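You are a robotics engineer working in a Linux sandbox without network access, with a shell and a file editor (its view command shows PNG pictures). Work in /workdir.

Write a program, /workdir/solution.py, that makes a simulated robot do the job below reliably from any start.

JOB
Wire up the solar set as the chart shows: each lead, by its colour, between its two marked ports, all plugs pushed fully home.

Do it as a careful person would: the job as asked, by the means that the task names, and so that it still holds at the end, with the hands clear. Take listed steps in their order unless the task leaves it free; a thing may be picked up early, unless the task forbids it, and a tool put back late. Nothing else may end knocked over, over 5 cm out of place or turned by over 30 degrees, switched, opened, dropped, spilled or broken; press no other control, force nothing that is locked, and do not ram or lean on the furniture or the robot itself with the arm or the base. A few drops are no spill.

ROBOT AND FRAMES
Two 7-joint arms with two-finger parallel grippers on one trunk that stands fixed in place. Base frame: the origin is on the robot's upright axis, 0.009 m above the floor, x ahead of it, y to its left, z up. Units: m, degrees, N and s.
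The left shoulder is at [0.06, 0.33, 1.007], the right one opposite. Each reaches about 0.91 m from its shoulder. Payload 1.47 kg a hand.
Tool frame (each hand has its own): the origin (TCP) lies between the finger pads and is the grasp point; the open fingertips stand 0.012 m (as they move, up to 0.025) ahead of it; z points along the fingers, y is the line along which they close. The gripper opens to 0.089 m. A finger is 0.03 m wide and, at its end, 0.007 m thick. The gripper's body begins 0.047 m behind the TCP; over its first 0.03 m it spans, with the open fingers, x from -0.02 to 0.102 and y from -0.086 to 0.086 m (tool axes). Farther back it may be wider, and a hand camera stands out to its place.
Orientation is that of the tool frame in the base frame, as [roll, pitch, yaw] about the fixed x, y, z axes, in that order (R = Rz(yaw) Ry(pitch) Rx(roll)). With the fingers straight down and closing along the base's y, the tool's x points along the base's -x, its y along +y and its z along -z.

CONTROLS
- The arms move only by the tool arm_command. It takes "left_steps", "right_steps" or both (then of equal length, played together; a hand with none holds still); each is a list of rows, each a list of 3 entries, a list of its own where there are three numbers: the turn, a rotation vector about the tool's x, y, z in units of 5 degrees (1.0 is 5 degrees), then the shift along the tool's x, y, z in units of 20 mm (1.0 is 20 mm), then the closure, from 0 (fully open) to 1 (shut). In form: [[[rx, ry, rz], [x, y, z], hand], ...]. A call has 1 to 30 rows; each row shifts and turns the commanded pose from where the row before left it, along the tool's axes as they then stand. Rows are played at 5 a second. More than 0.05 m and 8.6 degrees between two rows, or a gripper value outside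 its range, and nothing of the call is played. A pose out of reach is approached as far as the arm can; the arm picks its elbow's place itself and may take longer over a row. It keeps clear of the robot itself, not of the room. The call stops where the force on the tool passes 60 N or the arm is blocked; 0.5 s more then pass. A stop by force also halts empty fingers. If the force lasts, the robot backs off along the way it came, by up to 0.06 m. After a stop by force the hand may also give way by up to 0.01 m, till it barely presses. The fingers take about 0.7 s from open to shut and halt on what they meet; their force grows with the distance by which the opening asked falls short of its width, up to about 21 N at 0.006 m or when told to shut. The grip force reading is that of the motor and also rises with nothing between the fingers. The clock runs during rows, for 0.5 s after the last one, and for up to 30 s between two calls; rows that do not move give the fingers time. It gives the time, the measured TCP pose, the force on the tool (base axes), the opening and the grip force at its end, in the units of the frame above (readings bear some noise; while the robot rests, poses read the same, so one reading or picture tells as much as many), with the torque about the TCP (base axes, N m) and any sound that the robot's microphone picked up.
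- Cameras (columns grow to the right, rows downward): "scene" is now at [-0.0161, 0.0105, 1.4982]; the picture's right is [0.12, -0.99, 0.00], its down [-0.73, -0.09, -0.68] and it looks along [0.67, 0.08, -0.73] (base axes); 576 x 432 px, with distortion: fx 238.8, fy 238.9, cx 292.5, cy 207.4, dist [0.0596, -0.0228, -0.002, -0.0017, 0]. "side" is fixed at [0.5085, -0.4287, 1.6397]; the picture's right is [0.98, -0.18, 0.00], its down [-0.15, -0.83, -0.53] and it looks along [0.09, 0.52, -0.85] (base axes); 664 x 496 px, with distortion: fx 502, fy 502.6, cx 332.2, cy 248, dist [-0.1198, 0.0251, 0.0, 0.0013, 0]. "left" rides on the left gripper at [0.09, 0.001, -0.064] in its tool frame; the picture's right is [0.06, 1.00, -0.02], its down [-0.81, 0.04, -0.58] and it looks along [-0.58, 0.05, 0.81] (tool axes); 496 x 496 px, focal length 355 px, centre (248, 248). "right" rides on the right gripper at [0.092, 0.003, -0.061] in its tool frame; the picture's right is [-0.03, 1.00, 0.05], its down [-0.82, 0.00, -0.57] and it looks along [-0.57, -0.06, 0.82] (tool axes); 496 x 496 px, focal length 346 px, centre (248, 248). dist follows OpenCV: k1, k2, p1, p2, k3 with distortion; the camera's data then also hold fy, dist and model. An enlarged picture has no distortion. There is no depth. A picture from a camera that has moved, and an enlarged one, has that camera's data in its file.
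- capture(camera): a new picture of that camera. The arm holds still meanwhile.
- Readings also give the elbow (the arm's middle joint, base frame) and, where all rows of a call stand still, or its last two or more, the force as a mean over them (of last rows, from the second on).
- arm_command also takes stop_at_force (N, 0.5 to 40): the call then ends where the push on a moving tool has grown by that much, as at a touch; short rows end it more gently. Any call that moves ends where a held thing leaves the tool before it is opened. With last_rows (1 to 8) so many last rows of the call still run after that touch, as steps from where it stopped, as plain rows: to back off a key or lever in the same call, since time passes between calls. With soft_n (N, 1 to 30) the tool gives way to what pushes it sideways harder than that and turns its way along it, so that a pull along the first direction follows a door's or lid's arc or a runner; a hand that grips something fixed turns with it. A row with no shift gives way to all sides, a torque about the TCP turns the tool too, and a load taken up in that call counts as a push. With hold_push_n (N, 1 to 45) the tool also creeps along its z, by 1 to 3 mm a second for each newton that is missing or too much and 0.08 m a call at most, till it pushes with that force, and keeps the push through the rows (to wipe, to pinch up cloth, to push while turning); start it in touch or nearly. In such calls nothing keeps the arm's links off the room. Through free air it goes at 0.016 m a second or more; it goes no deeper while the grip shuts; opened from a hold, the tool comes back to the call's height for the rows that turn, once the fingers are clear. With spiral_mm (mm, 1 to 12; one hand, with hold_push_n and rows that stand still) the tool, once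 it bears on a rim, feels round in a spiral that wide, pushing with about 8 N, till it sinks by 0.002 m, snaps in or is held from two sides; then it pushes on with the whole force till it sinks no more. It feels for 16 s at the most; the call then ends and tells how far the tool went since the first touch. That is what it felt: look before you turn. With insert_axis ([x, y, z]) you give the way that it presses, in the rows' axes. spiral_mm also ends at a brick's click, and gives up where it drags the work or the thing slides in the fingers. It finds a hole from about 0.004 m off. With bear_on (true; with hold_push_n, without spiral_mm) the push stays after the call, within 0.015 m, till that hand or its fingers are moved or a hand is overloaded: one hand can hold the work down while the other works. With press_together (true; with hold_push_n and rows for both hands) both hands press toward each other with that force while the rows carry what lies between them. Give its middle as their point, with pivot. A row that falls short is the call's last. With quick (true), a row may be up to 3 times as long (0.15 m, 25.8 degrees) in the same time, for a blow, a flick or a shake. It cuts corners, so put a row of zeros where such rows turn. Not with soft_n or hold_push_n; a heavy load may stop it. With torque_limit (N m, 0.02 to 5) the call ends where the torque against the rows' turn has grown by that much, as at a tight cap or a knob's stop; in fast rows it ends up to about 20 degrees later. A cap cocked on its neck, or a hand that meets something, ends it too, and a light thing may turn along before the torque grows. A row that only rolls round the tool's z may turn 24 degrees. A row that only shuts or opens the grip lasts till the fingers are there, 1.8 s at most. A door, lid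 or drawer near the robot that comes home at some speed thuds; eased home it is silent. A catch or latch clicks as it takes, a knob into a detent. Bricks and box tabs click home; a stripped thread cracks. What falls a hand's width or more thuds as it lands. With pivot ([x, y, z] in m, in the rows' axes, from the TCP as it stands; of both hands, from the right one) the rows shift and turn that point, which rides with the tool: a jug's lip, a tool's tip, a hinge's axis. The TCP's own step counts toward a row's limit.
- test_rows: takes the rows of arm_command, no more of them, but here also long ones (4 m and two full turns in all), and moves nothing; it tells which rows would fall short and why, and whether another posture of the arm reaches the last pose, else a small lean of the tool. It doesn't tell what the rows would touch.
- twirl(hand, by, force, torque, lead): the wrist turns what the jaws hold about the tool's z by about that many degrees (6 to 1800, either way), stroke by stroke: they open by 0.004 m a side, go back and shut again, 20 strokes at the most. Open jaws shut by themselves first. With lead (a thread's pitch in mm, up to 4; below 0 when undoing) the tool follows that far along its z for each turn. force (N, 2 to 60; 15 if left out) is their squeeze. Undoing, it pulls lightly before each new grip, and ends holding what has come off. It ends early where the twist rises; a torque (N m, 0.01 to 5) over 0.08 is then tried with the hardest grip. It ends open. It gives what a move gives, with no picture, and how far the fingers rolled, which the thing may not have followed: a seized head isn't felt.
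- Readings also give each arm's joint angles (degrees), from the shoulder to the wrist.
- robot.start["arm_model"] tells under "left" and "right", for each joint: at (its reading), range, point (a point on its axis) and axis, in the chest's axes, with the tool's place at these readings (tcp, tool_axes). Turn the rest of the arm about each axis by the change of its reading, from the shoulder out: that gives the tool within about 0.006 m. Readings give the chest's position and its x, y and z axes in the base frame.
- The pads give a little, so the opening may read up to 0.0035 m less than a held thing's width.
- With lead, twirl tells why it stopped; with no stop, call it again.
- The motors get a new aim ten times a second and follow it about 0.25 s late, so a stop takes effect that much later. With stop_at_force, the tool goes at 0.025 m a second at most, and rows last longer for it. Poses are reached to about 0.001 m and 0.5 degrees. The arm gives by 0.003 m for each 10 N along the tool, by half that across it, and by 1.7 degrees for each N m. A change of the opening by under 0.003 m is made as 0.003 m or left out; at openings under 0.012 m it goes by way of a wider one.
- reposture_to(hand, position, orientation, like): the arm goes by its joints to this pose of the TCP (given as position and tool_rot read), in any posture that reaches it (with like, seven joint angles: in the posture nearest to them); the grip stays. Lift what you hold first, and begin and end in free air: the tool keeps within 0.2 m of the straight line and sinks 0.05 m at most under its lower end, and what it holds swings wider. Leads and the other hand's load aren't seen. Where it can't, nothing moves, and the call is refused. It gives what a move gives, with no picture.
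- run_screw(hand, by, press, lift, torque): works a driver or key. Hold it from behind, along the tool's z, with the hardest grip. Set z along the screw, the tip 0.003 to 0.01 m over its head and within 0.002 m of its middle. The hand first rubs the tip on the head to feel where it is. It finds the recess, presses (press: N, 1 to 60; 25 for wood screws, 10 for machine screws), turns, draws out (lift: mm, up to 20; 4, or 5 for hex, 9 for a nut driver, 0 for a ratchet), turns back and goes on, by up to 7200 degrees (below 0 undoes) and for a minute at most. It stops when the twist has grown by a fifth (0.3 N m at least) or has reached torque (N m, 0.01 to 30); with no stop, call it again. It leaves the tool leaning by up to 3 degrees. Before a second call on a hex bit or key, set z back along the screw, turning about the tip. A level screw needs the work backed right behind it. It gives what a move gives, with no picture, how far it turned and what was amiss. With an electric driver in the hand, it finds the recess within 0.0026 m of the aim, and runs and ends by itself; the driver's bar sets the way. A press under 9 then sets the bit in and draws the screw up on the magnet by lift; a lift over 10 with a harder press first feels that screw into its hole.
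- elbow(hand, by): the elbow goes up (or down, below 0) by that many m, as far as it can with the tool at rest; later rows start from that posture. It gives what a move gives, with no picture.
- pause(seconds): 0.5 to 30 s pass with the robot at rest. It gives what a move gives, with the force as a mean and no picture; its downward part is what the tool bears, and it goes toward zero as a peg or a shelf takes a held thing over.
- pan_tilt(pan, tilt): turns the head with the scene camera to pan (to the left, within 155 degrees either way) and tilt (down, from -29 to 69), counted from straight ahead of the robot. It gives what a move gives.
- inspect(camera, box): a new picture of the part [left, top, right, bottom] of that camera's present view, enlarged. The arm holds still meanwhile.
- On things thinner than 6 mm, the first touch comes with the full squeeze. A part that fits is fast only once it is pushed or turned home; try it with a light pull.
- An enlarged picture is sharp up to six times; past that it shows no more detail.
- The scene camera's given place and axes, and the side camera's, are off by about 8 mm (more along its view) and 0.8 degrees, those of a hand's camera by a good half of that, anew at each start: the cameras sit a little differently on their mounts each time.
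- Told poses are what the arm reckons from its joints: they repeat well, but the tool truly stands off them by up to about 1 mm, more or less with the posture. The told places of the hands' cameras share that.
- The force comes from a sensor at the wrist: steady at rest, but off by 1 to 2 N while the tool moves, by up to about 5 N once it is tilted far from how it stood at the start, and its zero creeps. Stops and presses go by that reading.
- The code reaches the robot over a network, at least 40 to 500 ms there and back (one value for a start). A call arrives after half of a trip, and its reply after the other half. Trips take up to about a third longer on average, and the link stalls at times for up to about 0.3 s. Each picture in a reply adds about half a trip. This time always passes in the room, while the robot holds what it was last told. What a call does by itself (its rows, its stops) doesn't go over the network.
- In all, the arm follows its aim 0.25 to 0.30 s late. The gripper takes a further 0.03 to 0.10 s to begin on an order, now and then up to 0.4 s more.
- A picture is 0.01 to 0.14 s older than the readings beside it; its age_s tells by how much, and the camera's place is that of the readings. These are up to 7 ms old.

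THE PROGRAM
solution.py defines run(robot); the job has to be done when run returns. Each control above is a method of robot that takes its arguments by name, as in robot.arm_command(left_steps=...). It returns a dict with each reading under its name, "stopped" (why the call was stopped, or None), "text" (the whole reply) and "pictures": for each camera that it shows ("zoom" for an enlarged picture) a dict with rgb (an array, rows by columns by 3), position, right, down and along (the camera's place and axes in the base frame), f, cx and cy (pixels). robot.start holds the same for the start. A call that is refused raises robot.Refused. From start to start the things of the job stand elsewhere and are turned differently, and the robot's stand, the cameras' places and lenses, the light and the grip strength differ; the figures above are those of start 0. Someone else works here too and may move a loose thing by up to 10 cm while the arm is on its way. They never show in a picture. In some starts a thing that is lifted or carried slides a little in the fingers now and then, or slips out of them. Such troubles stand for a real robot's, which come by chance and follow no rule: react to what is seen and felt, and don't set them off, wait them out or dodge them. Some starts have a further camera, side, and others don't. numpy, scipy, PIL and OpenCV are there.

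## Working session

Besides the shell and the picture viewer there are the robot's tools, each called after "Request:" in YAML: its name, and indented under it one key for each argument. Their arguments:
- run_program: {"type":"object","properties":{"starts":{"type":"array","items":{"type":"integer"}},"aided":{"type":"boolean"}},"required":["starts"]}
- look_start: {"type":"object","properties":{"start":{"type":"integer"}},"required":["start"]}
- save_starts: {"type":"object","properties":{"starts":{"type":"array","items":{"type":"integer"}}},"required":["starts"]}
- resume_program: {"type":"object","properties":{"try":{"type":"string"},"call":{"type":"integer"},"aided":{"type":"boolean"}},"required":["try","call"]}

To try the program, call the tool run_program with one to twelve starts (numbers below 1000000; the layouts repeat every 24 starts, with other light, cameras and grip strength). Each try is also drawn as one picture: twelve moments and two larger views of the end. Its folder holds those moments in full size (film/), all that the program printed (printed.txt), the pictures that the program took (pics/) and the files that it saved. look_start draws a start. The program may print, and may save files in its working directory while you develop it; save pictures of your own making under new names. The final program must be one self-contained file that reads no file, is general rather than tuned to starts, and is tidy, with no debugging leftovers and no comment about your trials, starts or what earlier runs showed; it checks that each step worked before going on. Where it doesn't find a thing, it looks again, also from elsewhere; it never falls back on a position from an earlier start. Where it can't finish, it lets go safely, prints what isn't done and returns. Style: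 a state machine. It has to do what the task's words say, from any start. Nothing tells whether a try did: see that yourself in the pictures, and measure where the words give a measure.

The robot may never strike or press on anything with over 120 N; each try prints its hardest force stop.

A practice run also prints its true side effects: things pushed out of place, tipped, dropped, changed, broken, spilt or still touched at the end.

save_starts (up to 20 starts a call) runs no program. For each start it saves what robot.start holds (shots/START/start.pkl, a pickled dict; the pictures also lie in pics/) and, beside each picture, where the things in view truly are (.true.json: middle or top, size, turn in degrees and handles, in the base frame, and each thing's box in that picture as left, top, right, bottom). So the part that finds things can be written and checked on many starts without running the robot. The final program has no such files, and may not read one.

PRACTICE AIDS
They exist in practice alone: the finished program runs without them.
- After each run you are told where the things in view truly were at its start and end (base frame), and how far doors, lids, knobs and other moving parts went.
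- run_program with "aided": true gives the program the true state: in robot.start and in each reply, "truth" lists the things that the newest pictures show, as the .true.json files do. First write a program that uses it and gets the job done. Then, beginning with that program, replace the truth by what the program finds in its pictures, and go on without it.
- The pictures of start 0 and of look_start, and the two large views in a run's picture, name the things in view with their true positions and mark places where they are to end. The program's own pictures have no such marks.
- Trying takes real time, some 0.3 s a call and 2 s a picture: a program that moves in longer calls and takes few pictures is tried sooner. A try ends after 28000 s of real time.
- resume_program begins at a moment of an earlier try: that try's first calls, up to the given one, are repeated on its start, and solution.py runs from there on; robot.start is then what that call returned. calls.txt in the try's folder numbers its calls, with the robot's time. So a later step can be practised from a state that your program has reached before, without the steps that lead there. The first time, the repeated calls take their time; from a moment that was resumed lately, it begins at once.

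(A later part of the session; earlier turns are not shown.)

Request:
run_program:
  starts: [0,13,5]
  aided: true

```text
start 0: the program ran to its end; ended at 169 s after 174 calls; force stops 0; side effects: none; picture: runs/011_start0/film.png
truly, at the start (base frame, m): yellow lead middle [0.524, 0.368, 0.734]; yellow plug middle [0.499, 0.51, 0.737], turned 11.0 degrees; yellow plug middle [0.54, 0.229, 0.737], turned -158.0 degrees; red lead middle [0.588, 0.33, 0.734]; red plug middle [0.567, 0.467, 0.737], turned -13.0 degrees; red plug middle [0.631, 0.2, 0.737], turned -139.0 degrees; blue lead middle [0.551, 0.073, 0.734]; blue plug middle [0.498, 0.351, 0.737], turned 9.0 degrees; blue plug middle [0.565, -0.209, 0.737], turned -177.0 degrees; green lead middle [0.613, -0.033, 0.734]; green plug middle [0.636, 0.163, 0.737], turned -4.0 degrees; green plug middle [0.651, -0.215, 0.737], turned -144.0 degrees; black lead middle [0.673, -0.096, 0.734]; black plug middle [0.681, 0.043, 0.736], turned -22.0 degrees; black plug middle [0.68, -0.237, 0.736], turned -172.0 degrees
truly, at the end (base frame, m): yellow lead middle [0.524, 0.368, 0.734]; yellow plug middle [0.499, 0.51, 0.737], turned 11.0 degrees; yellow plug middle [0.54, 0.229, 0.737], turned -158.0 degrees; red lead middle [0.588, 0.33, 0.734]; red plug middle [0.567, 0.467, 0.737], turned -13.0 degrees; red plug middle [0.631, 0.2, 0.737], turned -139.0 degrees; blue lead middle [0.551, 0.073, 0.734]; blue plug middle [0.498, 0.351, 0.737], turned 9.0 degrees; blue plug middle [0.565, -0.209, 0.737], turned -177.0 degrees; green lead middle [0.613, -0.033, 0.734]; green plug middle [0.636, 0.163, 0.737], turned -4.0 degrees; green plug middle [0.651, -0.215, 0.737], turned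 -144.0 degrees; black lead middle [0.673, -0.096, 0.734]; black plug middle [0.681, 0.043, 0.736], turned -22.0 degrees; black plug middle [0.68, -0.237, 0.736], turned -172.0 degrees

start 13: the program crashed; ended at 93 s after 136 calls; force stops 0; side effects: none; picture: runs/011_start13/film.png
truly, at the start (base frame, m): yellow lead middle [0.657, 0.239, 0.734]; yellow plug middle [0.737, 0.347, 0.737], turned -61.0 degrees; yellow plug middle [0.636, 0.106, 0.736], turned -173.0 degrees; red lead middle [0.68, 0.134, 0.734]; red plug middle [0.718, 0.268, 0.736], turned -30.0 degrees; red plug middle [0.7, -0.006, 0.736], turned -158.0 degrees; blue lead middle [0.589, -0.076, 0.735]; blue plug middle [0.591, 0.202, 0.736], turned -7.0 degrees; blue plug middle [0.528, -0.343, 0.736], turned 157.0 degrees; green lead middle [0.588, -0.17, 0.734]; green plug middle [0.627, 0.019, 0.737], turned -37.0 degrees; green plug middle [0.58, -0.362, 0.736], turned 170.0 degrees; black lead middle [0.638, -0.247, 0.733]; black plug middle [0.693, -0.113, 0.735], turned -23.0 degrees; black plug middle [0.627, -0.384, 0.735], turned -167.0 degrees
truly, at the end (base frame, m): yellow lead middle [0.657, 0.239, 0.734]; yellow plug middle [0.737, 0.347, 0.737], turned -61.0 degrees; yellow plug middle [0.636, 0.106, 0.736], turned -173.0 degrees; red lead middle [0.68, 0.134, 0.734]; red plug middle [0.718, 0.268, 0.736], turned -30.0 degrees; red plug middle [0.7, -0.006, 0.736], turned -158.0 degrees; blue lead middle [0.589, -0.075, 0.735]; blue plug middle [0.584, 0.204, 0.736], turned 1.0 degrees; blue plug middle [0.528, -0.343, 0.736], turned 157.0 degrees; green lead middle [0.588, -0.17, 0.734]; green plug middle [0.627, 0.019, 0.737], turned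 -37.0 degrees; green plug middle [0.58, -0.362, 0.736], turned 170.0 degrees; black lead middle [0.638, -0.247, 0.733]; black plug middle [0.693, -0.113, 0.735], turned -23.0 degrees; black plug middle [0.627, -0.384, 0.735], turned -167.0 degrees
Traceback (most recent call last):
  File "solution.py", line 960, in run
    b.measure(arm,p)
    ~~~~~~~~~^^^^^^^
  File "solution.py", line 915, in measure
    raise Setback(f'the port {port} could not be measured')
<run_path>.Setback: the port CHARGE CONTROLLER BATTERY could not be measured

start 5: the program crashed; ended at 94 s after 110 calls; force stops 0; side effects: none; picture: runs/011_start5/film.png
truly, at the start (base frame, m): yellow lead middle [0.746, -0.104, 0.737]; yellow plug middle [0.853, -0.006, 0.738], turned -48.0 degrees; yellow plug middle [0.644, -0.207, 0.739], turned 137.0 degrees; red lead middle [0.702, -0.158, 0.738]; red plug middle [0.766, -0.03, 0.738], turned -21.0 degrees; red plug middle [0.641, -0.285, 0.738], turned 143.0 degrees; blue lead middle [0.602, -0.326, 0.735]; blue plug middle [0.679, -0.076, 0.738], turned -39.0 degrees; blue plug middle [0.493, -0.57, 0.738], turned 132.0 degrees; green lead middle [0.403, -0.485, 0.735]; green plug middle [0.553, -0.367, 0.738], turned -61.0 degrees; green plug middle [0.34, -0.659, 0.738], turned 179.0 degrees; black lead middle [0.406, -0.564, 0.735]; black plug middle [0.486, -0.456, 0.736], turned -51.0 degrees; black plug middle [0.437, -0.682, 0.737], turned -139.0 degrees
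truly, at the end (base frame, m): yellow lead middle [0.746, -0.104, 0.737]; yellow plug middle [0.853, -0.006, 0.738], turned -48.0 degrees; yellow plug middle [0.644, -0.207, 0.739], turned 137.0 degrees; red lead middle [0.702, -0.158, 0.738]; red plug middle [0.766, -0.03, 0.738], turned -21.0 degrees; red plug middle [0.641, -0.285, 0.738], turned 143.0 degrees; blue lead middle [0.602, -0.326, 0.735]; blue plug middle [0.679, -0.076, 0.738], turned -39.0 degrees; blue plug middle [0.493, -0.57, 0.738], turned 132.0 degrees; green lead middle [0.403, -0.485, 0.735]; green plug middle [0.553, -0.367, 0.738], turned -61.0 degrees; green plug middle [0.34, -0.659, 0.738], turned 179.0 degrees; black lead middle [0.406, -0.564, 0.735]; black plug middle [0.486, -0.456, 0.736], turned -51.0 degrees; black plug middle [0.437, -0.682, 0.737], turned -139.0 degrees
Traceback (most recent call last):
  File "solution.py", line 960, in run
    b.measure(arm,p)
    ~~~~~~~~~^^^^^^^
  File "solution.py", line 915, in measure
    raise Setback(f'the port {port} could not be measured')
<run_path>.Setback: the port CABIN FAN POWER could not be measured
```

```bash
cd /workdir; for d in runs/011*; do echo $d; grep -v '] port (' $d/log.txt | cut -c1-220; done
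```

```text
runs/011_start0
[8] chart [0 1 2 3 4 9 5 8 6 7] [0 1 2 3 4] [1.7  1.62 1.67 1.48 1.5  1.6  1.59 1.66 1.59 1.58] [1.46 0.71 0.8  0.39 0.62 0.75 0.45 0.74 0.58 0.78] [0.72 0.83 0.95 0.87 0.75] [0.15 0.06 0.11 0.25 0.2 ]
[43] adjust left [-0.2  4.1 -0.2 -5.7  0.7  3. ] miss 0.20 0.52 USB [0.6961 0.0489 0.7713]
[50] adjust left [-0.2  4.1 -0.2 -5.7  0.7  3. ] miss 0.17 0.52 OUT [0.6402 0.4994 0.7907]
[54] adjust left [-0.2  4.1 -0.3 -5.7  0.7  2.9] miss 0.15 0.52 SOLAR [0.6573 0.3502 0.7708]
[59] adjust left [-0.2  4.1 -0.2 -5.7  0.7  3. ] miss 0.14 0.52 BATTERY [0.6644 0.2931 0.771 ]
[63] adjust left [-0.2  4.1 -0.2 -5.7  0.6  3.1] miss 0.14 0.51 CHARGE [0.6775 0.1974 0.7711]
[69] adjust left [-0.2  4.1 -0.2 -5.7  0.5  3.2] miss 0.13 0.51 FAN [0.6838 0.1479 0.7712]
[75] adjust left [-0.2  4.1 -0.2 -5.7  0.5  3.2] miss 0.12 0.51 LAMP [0.6901 0.0986 0.771 ]
[81] adjust left [-0.2  4.1 -0.2 -5.7  0.4  3.2] miss 0.12 0.51 POWER [ 0.7051 -0.0509  0.7733]
[85] adjust left [-0.2  4.1 -0.2 -5.7  0.5  3.1] miss 0.12 0.51 POWER [ 0.7194 -0.15    0.7715]
[124] adjust right [ 1.7  0.2 -8.4 -1.7  1.  11.4] miss 0.15 0.41 POWER [ 0.7051 -0.0512  0.7732]
[129] adjust right [ 1.7  0.2 -8.4 -1.7  0.9 11.5] miss 0.13 0.41 POWER [ 0.7334 -0.2595  0.7706]
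[135] adjust right [ 1.7  0.2 -8.4 -1.7  0.9 11.5] miss 0.12 0.41 POWER [ 0.7202 -0.15    0.7703]
[142] adjust right [ 1.7  0.2 -8.4 -1.7  1.  11.2] miss 0.14 0.41 USB [0.6966 0.0489 0.7707]
[148] adjust right [ 1.7  0.2 -8.4 -1.7  1.  11.2] miss 0.13 0.41 LAMP [0.6905 0.0982 0.7704]
[153] adjust right [ 1.7  0.2 -8.4 -1.7  1.  11.2] miss 0.12 0.41 FAN [0.6842 0.1477 0.7706]
[160] adjust right [ 1.7  0.2 -8.4 -1.7  1.1 11.1] miss 0.12 0.41 CHARGE [0.6782 0.1971 0.7702]
[166] table 0.731 7.0 [ 35.3738  -4.5854  -5.7465  -3.0993 -35.3842   8.4651] 7.8635
[166] OUT yellow {'left': array([382.3,  -0.2,  59.7])}
[166] SOLAR yellow {'left': array([232.2,   0.9,  39.8])}
[166] BATTERY red {'left': array([174.6,   0.9,  40. ])}
[166] CHARGE red {'left': array([78. , -0.5, 40.1]), 'right': array([77.6, -1.1, 39.2])}
[166] FAN blue {'left': array([28.1, -0.6, 40.2]), 'right': array([27.8, -1. , 39.6])}
[166] LAMP green {'left': array([-21.6,  -0.9,  40. ]), 'right': array([-22. ,  -1.3,  39.4])}
[166] USB black {'left': array([-71.6,  -0.9,  40.3]), 'right': array([-71.7,  -1.3,  39.7])}
[166] POWER black {'left': array([-171.8,    2.5,   42.3]), 'right': array([-172.1,    2.4,   42.2])}
[166] POWER green {'left': array([-271.9,    0.3,   40.5]), 'right': array([-272.1,   -0.5,   39.3])}
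[166] POWER blue {'right': array([-382.3,   -0.2,   39.6])}
runs/011_start13
[7] chart [0 1 2 3 4 9 5 8 6 7] [0 1 2 3 4] [1.7  1.57 1.71 1.5  1.58 1.62 1.53 1.63 1.61 1.47] [1.52 0.69 0.85 0.42 0.66 0.75 0.41 0.76 0.58 0.66] [0.7  0.76 0.9  0.87 0.83] [0.13 0.07 0.1  0.25 0.19]
[20] not sighted SOLAR PANEL OUT (-35, 45, 0, 0.2, -24, -26)
[25] not sighted SOLAR PANEL OUT (0, 62, 0, 0.22, 0, -27)
[32] not sighted SOLAR PANEL OUT (0, 36, 0, 0.24, 0, -29)
[32] drop sighting [ 1.905   0.2218  6.0308  0.5038 10.8655  0.0803  0.5237 11.452 ]
[32] drop sighting [ 2.1381  0.3532  4.8297  0.2421 11.1946  0.186   0.7626]
[32] drop sighting [2.7595 0.7952 3.0128 0.292  0.6868 0.653 ]
[32] adjust left [ 9.  15.8  1.1 77.6  9.8  0.3] miss 0.16 0.28 OUT [0.7611 0.3398 0.7755]
[38] not sighted SOLAR PANEL OUT (0, 45, 0, 0.22, -24, -26)
[40] not sighted SOLAR PANEL OUT (-35, 45, 0, 0.2, -24, -26)
[49] not sighted SOLAR PANEL OUT (35, 45, 0, 0.2, 24, -26)
[52] drop sighting [ 0.4186  3.7243 14.1476  8.9251 11.8098  0.4479  0.6743  4.504 ]
[52] drop sighting [ 0.7697  5.3019  1.1633  2.9595  0.0534  1.27   13.5019]
[52] drop sighting [0.3752 4.3441 0.1979 3.8391 0.0502 0.329 ]
[52] drop sighting [0.4543 2.8258 0.3961 0.0453 0.1261]
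[52] adjust left [ 54.    5.8 -21.2 195.1 -60.5 -18.6] miss 0.19 0.25 OUT [0.7645 0.3217 0.8372]
[53] not sighted CHARGE CONTROLLER SOLAR (0, 45, 0, 0.2, 24, -27)
[55] not sighted CHARGE CONTROLLER SOLAR (0, 45, 0, 0.2, -24, -27)
[58] not sighted CHARGE CONTROLLER SOLAR (20, 55, 0, 0.24, -20, -24)
[61] drop sighting [0.7562 4.6189 0.1405 0.9413 1.2583 0.9401]
[61] adjust left [  8.1   3.1  32.6 106.5 -50.   11. ] miss 0.12 0.20 SOLAR [0.7572 0.2106 0.7681]
[74] test_rows left hand would fall short: row 2 (row 2: joint 1, 6 at its end (1 is at the shoulder); short by 0.011 m and 2.0 degrees; another posture of the arm reaches the last pose)
[89] drop sighting [ 6.3733  1.5963  5.4471 14.6013  0.2287  0.6001  6.0234  0.0837  5.6134  0.6986  4.8318]
[89] drop sighting [7.9266 2.6843 3.0011 0.3816 0.4881 7.4085 0.1576 2.4288 2.3465 3.7777]
[89] drop sighting [0.2767 2.1471 0.462  2.7948 7.3715 0.0777 2.0848 2.9995 3.2235]
[89] drop sighting [0.3815 3.6678 0.2222 2.2112 0.6538 1.0372 2.8107 2.4017]
[89] drop sighting [0.1766 0.1233 0.2975 2.4418 1.4089 1.1959 1.3525]
[89] adjust left [   5.1   -7.4   24.6  -25.4 -110.    44.1] miss 0.62 1.50 SOLAR [0.7523 0.2292 0.7519]
[93] drop sighting [0.3181 0.2191 5.0921 0.8556 1.3099 3.1634 0.8552 8.4613]
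[93] adjust left [   5.1   -7.4   24.6  -25.4 -110.    44.1] miss 0.54 1.51 BATTERY [0.73   0.1755 0.7491]
runs/011_start5
[12] chart [0 1 2 3 4 9 5 8 6 7] [0 1 2 3 4] [1.66 1.54 1.63 1.51 1.53 1.6  1.6  1.61 1.65 1.5 ] [1.48 0.61 0.85 0.42 0.62 0.73 0.44 0.72 0.71 0.72] [0.71 0.76 0.93 0.89 0.8 ] [0.13 0.06 0.08 0.28 0.22]
[43] adjust left [-2.2 -3.7  2.2  3.6  4.3  2.6] miss 0.29 0.77 SOLAR [ 0.7646 -0.2155  0.7685]
[47] adjust left [-2.2 -3.7  2.2  3.6  4.4  2.6] miss 0.24 0.78 OUT [ 0.853  -0.0938  0.7871]
[50] adjust left [-2.2 -3.6  2.2  3.7  4.4  2.3] miss 0.23 0.78 BATTERY [ 0.7319 -0.2612  0.7698]
[80] adjust right [ 2.3 -0.6  5.1 -3.4 -1.8  6.2] miss 0.18 0.36 SOLAR [ 0.7637 -0.2155  0.7691]
[85] not sighted CABIN FAN POWER (0, 45, 0, 0.2, 24, -27)
[87] not sighted CABIN FAN POWER (0, 45, 0, 0.2, -24, -27)
[89] not sighted CABIN FAN POWER (0, 55, 0, 0.21, 0, -27)
[91] not sighted CABIN FAN POWER (20, 55, 0, 0.24, -20, -24)
[94] not sighted CABIN FAN POWER (-20, 55, 0, 0.24, 20, -24)
```

```bash
cd /workdir && ls && wc -l src/*.py exp/*.py && cat src/10_geometry.py src/20_robot.py src/dbg.py
```

```text
dev.py
exp
mont.py
pics
runs
shots
solution.py
src
start0
v
  196 src/10_geometry.py
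  211 src/20_robot.py
   40 src/30_row.py
  249 src/32_ports.py
  218 src/50_bench.py
   35 src/dbg.py
   56 exp/base.py
   20 exp/e1.py
   25 exp/kin.py
 1050 total
"""Wires up the solar set: reads the chart, finds the ports, then plugs in each lead."""
import itertools
from dataclasses import dataclass, field

import cv2
import numpy as np
from PIL import Image, ImageDraw, ImageFont
from scipy import ndimage
from scipy.optimize import least_squares, linear_sum_assignment, minimize
from scipy.signal import fftconvolve
from scipy.spatial.transform import Rotation

UP = np.array([0.0, 0.0, 1.0])
MM = 0.001


class Setback(Exception):
    """A step did not work; the state machine recovers and tries another way."""


# ---------------------------------------------------------------- geometry

def unit(v):
    return np.asarray(v, float) / np.linalg.norm(v)


def ahead(heading):
    """The level unit vector of a heading in degrees."""
    a = np.radians(heading)
    return np.array([np.cos(a), np.sin(a), 0.0])


def leftward(heading):
    return ahead(heading + 90)


def heading_of(v):
    return float(np.degrees(np.arctan2(v[1], v[0])))


def wrap(angle):
    return (angle + 180) % 360 - 180


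def at_height(point, z):
    return np.array([point[0], point[1], z])


def level_distance(a, b):
    return float(np.hypot(a[0] - b[0], a[1] - b[1]))


def tool_axes(heading, tilt, roll=0.0):
    """Tool axes with the fingers leaning from straight down toward the heading, camera on top."""
    lean = Rotation.from_euler('ZXY', [heading, roll, -tilt], degrees=True).as_matrix()
    return lean @ np.diag([1.0, -1.0, -1.0])


def turn_between(a, b):
    """The rotation vector in degrees, in the axes a, that turns the axes a into the axes b."""
    return Rotation.from_matrix(a.T @ b).as_rotvec(degrees=True)


def floats(values):
    return [float(v) for v in values]


def meeting_point(rays):
    """The point nearest to all rays, each given as (origin, unit direction)."""
    across = [np.eye(3) - np.outer(d, d) for _, d in rays]
    return np.linalg.solve(sum(across), sum(m @ o for m, (o, _) in zip(across, rays)))


class View:
    """A picture with its camera. `fix` is a shift and turn of the camera in its own axes."""

    def __init__(self, picture, fix=None):
        self.rgb = np.asarray(picture['rgb'])
        self.told_origin = np.asarray(picture['position'], float)
        told = np.array([picture['right'], picture['down'], picture['along']], float).T
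        self.told_axes = Rotation.from_matrix(told).as_matrix()
        self.focal = np.array([picture['f'], picture.get('fy', picture['f'])], float)
        self.centre = np.array([picture['cx'], picture['cy']], float) - 0.5
        self.dist = np.asarray(picture['dist'], float) if picture.get('dist') is not None else None
        self.size = np.array(self.rgb.shape[1::-1])
        self.correct(np.zeros(6) if fix is None else fix)

    def correct(self, fix):
        self.origin = self.told_origin + self.told_axes @ fix[:3]
        self.axes = self.told_axes @ Rotation.from_rotvec(fix[3:]).as_matrix()
        return self

    def project(self, points):
        c = (np.asarray(points, float) - self.origin) @ self.axes
        depth = np.maximum(c[..., 2], 1e-4)
        x, y = c[..., 0] / depth, c[..., 1] / depth
        if self.dist is not None:
            k1, k2, p1, p2, k3 = self.dist
            r = np.minimum(x * x + y * y, 3.0)
            gain = 1 + k1 * r + k2 * r ** 2 + k3 * r ** 3
            x, y = (x * gain + 2 * p1 * x * y + p2 * (r + 2 * x * x),
                    y * gain + 2 * p2 * x * y + p1 * (r + 2 * y * y))
        return np.stack([x, y], -1) * self.focal + self.centre

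    def ray(self, pixel):
        xy = (np.asarray(pixel, float) - self.centre) / self.focal
        if self.dist is not None:
            xy = cv2.undistortPoints(xy.reshape(1, 1, 2), np.eye(3), self.dist).ravel()
        return self.origin, unit(self.axes @ np.append(xy, 1.0))

    def on_plane(self, pixel, point, normal=UP):
        origin, direction = self.ray(pixel)
        return origin + direction * ((point - origin) @ normal) / (direction @ normal)

    def shows(self, points, margin=0):
        pixels = self.project(points)
        return bool(np.all(pixels >= margin) and np.all(pixels <= self.size - 1 - margin))

    def sample(self, points):
        """The colours at a grid of points, and which of them lie inside the picture."""
        pixels = self.project(points).astype(np.float32)
        row, col = pixels.shape[0] // 2, pixels.shape[1] // 2
        stride = min(np.linalg.norm(pixels[row, col] - pixels[row, col - 1]),
                     np.linalg.norm(pixels[row, col] - pixels[row - 1, col]))
        source = self.rgb.astype(np.float32)
        if 1.3 < stride < 20:
            source = cv2.GaussianBlur(source, (0, 0), 0.4 * float(stride))
        colours = cv2.remap(source, pixels, None, cv2.INTER_LINEAR, borderMode=cv2.BORDER_REPLICATE)
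        return colours, np.all((pixels >= 0) & (pixels <= self.size - 1), -1)


class Sheet:
    """A flat grid of points in the room, onto which pictures are redrawn true to scale."""

    def __init__(self, middle, right, down, width, height, step):
        self.right, self.down, self.step = right, down, step
        self.shape = (int(height / step) | 1, int(width / step) | 1)
        self.corner = middle - (right * (self.shape[1] // 2) + down * (self.shape[0] // 2)) * step
        rows, cols = np.indices(self.shape)
        self.points = self.point(cols[..., None], rows[..., None])

    def point(self, col, row):
        return self.corner + (self.right * col + self.down * row) * self.step

    def cell(self, points):
        """Column and row of points."""
        offset = (np.asarray(points) - self.corner) / self.step
        return np.stack([offset @ self.right, offset @ self.down], -1)

    def read(self, layer, points, outside=0.0):
        """The values of a layer drawn on this sheet at some points."""
        cells = self.cell(np.atleast_2d(points))
        return ndimage.map_coordinates(layer, [cells[..., 1], cells[..., 0]], np.float32,
                                       order=1, cval=outside)

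    def draw(self, views):
        """A mosaic of the views, and where any of them shows the sheet."""
        total = np.zeros(self.shape + (3,), np.float32)
        weights = np.zeros(self.shape, np.float32)
        for view in views:
            colours, inside = view.sample(self.points)
            pixels = view.project(self.points)
            border = np.minimum(pixels, view.size - 1 - pixels).min(-1)
            weight = (inside * (np.clip(border, 0, 30) + 0.1)).astype(np.float32)
            total += colours * weight[..., None]
            weights += weight
        seen = weights > 0
        image = total / np.maximum(weights, 1e-6)[..., None]
        if seen.any():
            image[~seen] = np.median(image[seen], 0)
        return image, seen


def disc(radius):
    size = 2 * int(round(radius)) + 1
    return cv2.getStructuringElement(cv2.MORPH_ELLIPSE, (size, size))


def opened(mask, radius):
    return cv2.morphologyEx(mask.astype(np.uint8), cv2.MORPH_OPEN, disc(radius)) > 0


def grown(mask, radius):
    return cv2.dilate(mask.astype(np.uint8), disc(radius)) > 0


def peaks(score, spacing, floor, count):
    """The highest local maxima of a score map as (value, column, row)."""
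    rows, cols = np.nonzero((score == ndimage.maximum_filter(score, spacing)) & (score > floor))
    return sorted(zip(score[rows, cols], cols, rows), reverse=True)[:count]


def hue_and_saturation(rgb, white):
    hsv = cv2.cvtColor(((rgb + 2.0) / (white + 2.0)).astype(np.float32), cv2.COLOR_RGB2HSV)
    return hsv[..., 0], hsv[..., 1]


# ---------------------------------------------------------------- the robot

FULL_OPENING = 0.089
HEEL = np.array([-0.015, 0.0, 0.025])   # lower corner of the nearly shut pads, in tool axes
TOE = np.array([0.015, 0.0, 0.025])     # their corner on the camera's side


class Camera:
    def __init__(self, robot, name):
        self.robot, self.name = robot, name
        self.fix = np.zeros(6)
        self.whole = View(robot.start['pictures'][name])

    def capture(self):
        self.whole = View(self.robot.capture(camera=self.name)['pictures'][self.name], self.fix)
        return self.whole

    def present(self):
        """The camera as it stands now, for aiming."""
        return self.whole.correct(self.fix)

    def enlarge(self, points):
        """An enlarged view that holds the given points as far as the camera sees them."""
        whole = self.present()
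        pixels = np.clip(whole.project(points), 0, whole.size)
        share = np.clip(np.max(np.ptp(pixels, axis=0) / whole.size), 1 / 6, 0.98)
        span = np.ceil(whole.size * share)
        corner = np.clip(np.round((pixels.min(0) + pixels.max(0) - span) / 2), 0, whole.size - span)
        reply = self.robot.inspect(camera=self.name, box=[int(v) for v in (*corner, *(corner + span))])
        return View(reply['pictures']['zoom'], self.fix)

    def enlarge_about(self, point, radius):
        right = self.present().axes[:, 0] * radius
        return self.enlarge([point - right, point + right])


class HandCamera(Camera):
    def __init__(self, robot, arm):
        super().__init__(robot, arm.name)
        self.arm = arm
        self.mount_origin = arm.axes.T @ (self.whole.told_origin - arm.position)
        self.mount_axes = arm.axes.T @ self.whole.told_axes

    def present(self):
        self.whole.told_origin = self.arm.position + self.arm.axes @ self.mount_origin
        self.whole.told_axes = self.arm.axes @ self.mount_axes
        return self.whole.correct(self.fix)

    def stand_for(self, point, axes, distance, right=0.0, down=0.0):
        """The TCP's place from which the point shows that many degrees right of and below the middle."""
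        sight = unit([np.tan(np.radians(right)), np.tan(np.radians(down)), 1.0])
        return point - axes @ (self.mount_origin + self.mount_axes @ sight * distance)


class Kinematics:
    def __init__(self, start, name):
        model = start['arm_model'][name]
        chest, chest_axes = np.array(start['chest position']), np.array(start['chest axes'])
        self.readings = np.radians(model['at'])
        self.low, self.high = np.radians(model['range']).T
        self.points = np.array(model['point']) @ chest_axes + chest
        self.hinges = np.array([unit(axis) for axis in np.array(model['axis']) @ chest_axes])
        self.crosses = [np.cross(np.eye(3), hinge) for hinge in self.hinges]
        self.tcp = np.array(model['tcp']) @ chest_axes + chest
        self.axes = chest_axes.T @ np.array(model['tool_axes']).T
        self.shoulder = self.points[0]
        elbow, wrist = self.points[3], self.points[5]
        self.length = np.linalg.norm(elbow - self.shoulder) + np.linalg.norm(wrist - elbow)
        to_wrist = self.axes.T @ (wrist - self.tcp)
        self.hand_length, self.wrist_offset = -to_wrist[2], np.hypot(*to_wrist[:2])

    def forward(self, angles):
        """TCP, tool axes, and each joint's point and axis, for angles in radians."""
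        turn, shift, points, hinges = np.eye(3), np.zeros(3), [], []
        for point, hinge, cross, angle in zip(self.points, self.hinges, self.crosses, angles - self.readings):
            points.append(turn @ point + shift)
            hinges.append(turn @ hinge)
            step = np.eye(3) + np.sin(angle) * cross + (1 - np.cos(angle)) * cross @ cross
            shift = shift + turn @ (point - step @ point)
            turn = turn @ step
        return turn @ self.tcp + shift, turn @ self.axes, np.array(points), np.array(hinges)

    def elbow_up_angles(self, position, axes):
        """Joint angles in degrees that reach a pose with the elbow up, or None."""
        swing = np.radians(heading_of(position - axes[:, 2] * self.hand_length - self.shoulder))
        angles = np.array([swing * np.sign(self.hinges[0][2]), 0.0, 0.0, 1.7, 0.0, 1.0, 0.0])
        for _ in range(80):
            tcp, tool, points, hinges = self.forward(angles)
            error = np.append(position - tcp, 0.3 * Rotation.from_matrix(axes @ tool.T).as_rotvec())
            if np.linalg.norm(error) < 5e-4:
                return np.degrees(angles)
            jacobian = np.vstack([np.cross(hinges, tcp - points).T, 0.3 * hinges.T])
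            step = jacobian.T @ np.linalg.solve(jacobian @ jacobian.T + 1e-4 * np.eye(6), error)
            angles = np.clip(angles + step * min(1, 0.3 / np.abs(step).max()), self.low + 0.05, self.high - 0.05)
        return None

    def spare_reach(self, position, axes):
        """How much farther the arm could stretch at this pose; below zero it is out of reach."""
        to_wrist = position - axes[:, 2] * self.hand_length - self.shoulder
        along = to_wrist @ axes[:, 2]
        across = np.sqrt(max(to_wrist @ to_wrist - along ** 2, 0.0))
        return self.length - np.hypot(along, across - self.wrist_offset)


class Arm:
    """One arm: keeps the commanded pose and turns wanted poses into rows."""

    def __init__(self, robot, name):
        self.robot, self.name = robot, name
        self.side = 1 if name == 'left' else -1
        self.kinematics = Kinematics(robot.start, name)
        self.heard = []
        self.take(robot.start)
        self.aim, self.aim_axes = self.position, self.axes
        self.closure = float(np.clip(1 - self.width / FULL_OPENING, 0, 1))
        self.camera = HandCamera(robot, self)
        self.parked = False

    def take(self, reply):
        self.position = np.array(reply[self.name + '_position'], float)
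        self.axes = Rotation.from_euler('xyz', reply[self.name + '_tool_rot'], degrees=True).as_matrix()
        self.force = np.array(reply[self.name + '_force'], float)
        self.width = reply[self.name + '_width']
        self.stopped = reply.get('stopped')
        self.heard += [line for line in reply['text'].splitlines() if line.startswith('heard')]
        DBG.reply(self, reply)  # DBG

    def rows(self, poses, stride, twist):
        """Rows along straight lines through the poses, and the pose at the end of each row."""
        rows, ends = [], []
        position, axes = self.aim, self.aim_axes
        for goal, goal_axes in poses:
            turn = turn_between(axes, goal_axes)
            count = int(np.ceil(max(np.linalg.norm(goal - position) / stride, np.linalg.norm(turn) / twist, 0.1)))
            shift = (goal - position) / count
            for _ in range(count):
                rows.append([floats(turn / count / 5), floats(axes.T @ shift / 0.02), self.closure])
                position = position + shift
                axes = axes @ Rotation.from_rotvec(turn / count, degrees=True).as_matrix()
                ends.append((position, axes))
        return rows, ends

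    def can_follow(self, poses):
        rows, _ = self.rows(poses, 0.12, 30)
        try:
            reply = self.robot.test_rows(**{self.name + '_steps': rows[:30]})
        except self.robot.Refused:
            return False
        if 'fall short' in reply['text']: DBG.log('test_rows', reply['text'])  # DBG
        return 'fall short' not in reply['text']

    def follow(self, poses, stride=0.04, twist=8.0, **options):
        """Moves through the poses; tells whether it got to the end without a stop."""
        self.parked = False
        rows, ends = self.rows(poses, stride, twist)
        for first in range(0, len(rows), 30):
            way = [(self.aim, self.aim_axes)] + ends[first:first + 30]
            self.take(self.robot.arm_command(**{self.name + '_steps': rows[first:first + 30]}, **options))
            if self.stopped:
                self.aim, self.aim_axes = self.nearest_on(way)
                return False
            self.aim, self.aim_axes = way[-1]
        return True

    def nearest_on(self, way):
        """Where a stop has left the commanded pose: on the way, as far along as the tool got."""
        best = (4 * MM, self.position, self.axes)
        for (start, start_axes), (end, end_axes) in zip(way, way[1:]):
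            turn = turn_between(start_axes, end_axes)
            line = np.append(end - start, turn * MM)
            here = np.append(self.position - start, turn_between(start_axes, self.axes) * MM)
            share = np.clip(here @ line / max(line @ line, 1e-12), 0, 1)
            miss = np.linalg.norm(here - share * line)
            if miss < best[0]:
                best = (miss, start + share * (end - start),
                        start_axes @ Rotation.from_rotvec(turn * share, degrees=True).as_matrix())
        return best[1:]

    def move(self, position, axes=None, **options):
        return self.follow([(position, self.aim_axes if axes is None else axes)], **options)

    def settle(self, position, tolerance=0.4 * MM):
        """Trims away what the last move has left between the tool and a position close by."""
        for _ in range(3):
            error = position - self.position
            if not tolerance < np.linalg.norm(error) < 0.01:
                break
            self.move(self.aim + error)

    def set_opening(self, width):
        self.closure = float(np.clip(1 - width / FULL_OPENING, 0, 1))
        self.move(self.aim)

    def rest(self):
        self.take(self.robot.pause(seconds=0.5))

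    def reposture(self, position, axes):
        angles = self.kinematics.elbow_up_angles(position, axes)
        if angles is None:
            return False
        try:
            self.take(self.robot.reposture_to(
                hand=self.name, position=floats(position), like=floats(angles),
                orientation=floats(Rotation.from_matrix(axes).as_euler('xyz', degrees=True))))
        except self.robot.Refused:
            return False
        self.parked = False
        self.aim, self.aim_axes = (self.position, self.axes) if self.stopped else (position, axes)
        return not self.stopped



class DBG:
    t = 0
    truth = None
    verbose = False
    n = 0

    @staticmethod
    def log(*a):
        with np.printoptions(precision=4, suppress=True, linewidth=200, legacy='1.25'):
            import builtins
            with open('log.txt', 'a') as f:
                builtins.print('[%.0f]' % DBG.t, *[round(float(x), 4) if isinstance(x, (float, np.floating)) else x for x in a], file=f)

    @staticmethod
    def reply(arm, reply):
        DBG.t = reply['t']
        arm.joints = reply[arm.name + '_joint angles']
        arm.elbow = reply[arm.name + '_elbow']
        extra = [l for l in reply['text'].splitlines() if not l.startswith(('t:', 'left_', 'right_', 'chest', 'head pan', 'left joints', 'right joints')) and 'as much as was asked' not in l]
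        if extra or DBG.verbose:
            DBG.log('   ', arm.name, arm.position, arm.force, arm.width, arm.joints, extra)

    @staticmethod
    def save(name, img):
        DBG.n += 1
        img = np.clip(img, 0, 255).astype(np.uint8)
        cv2.imwrite('d%03d_%s.jpg' % (DBG.n, name), img[..., ::-1] if img.ndim == 3 else img)

    @staticmethod
    def dump(name, obj):
        import pickle
        pickle.dump(obj, open(name + '.pkl', 'wb'))
```

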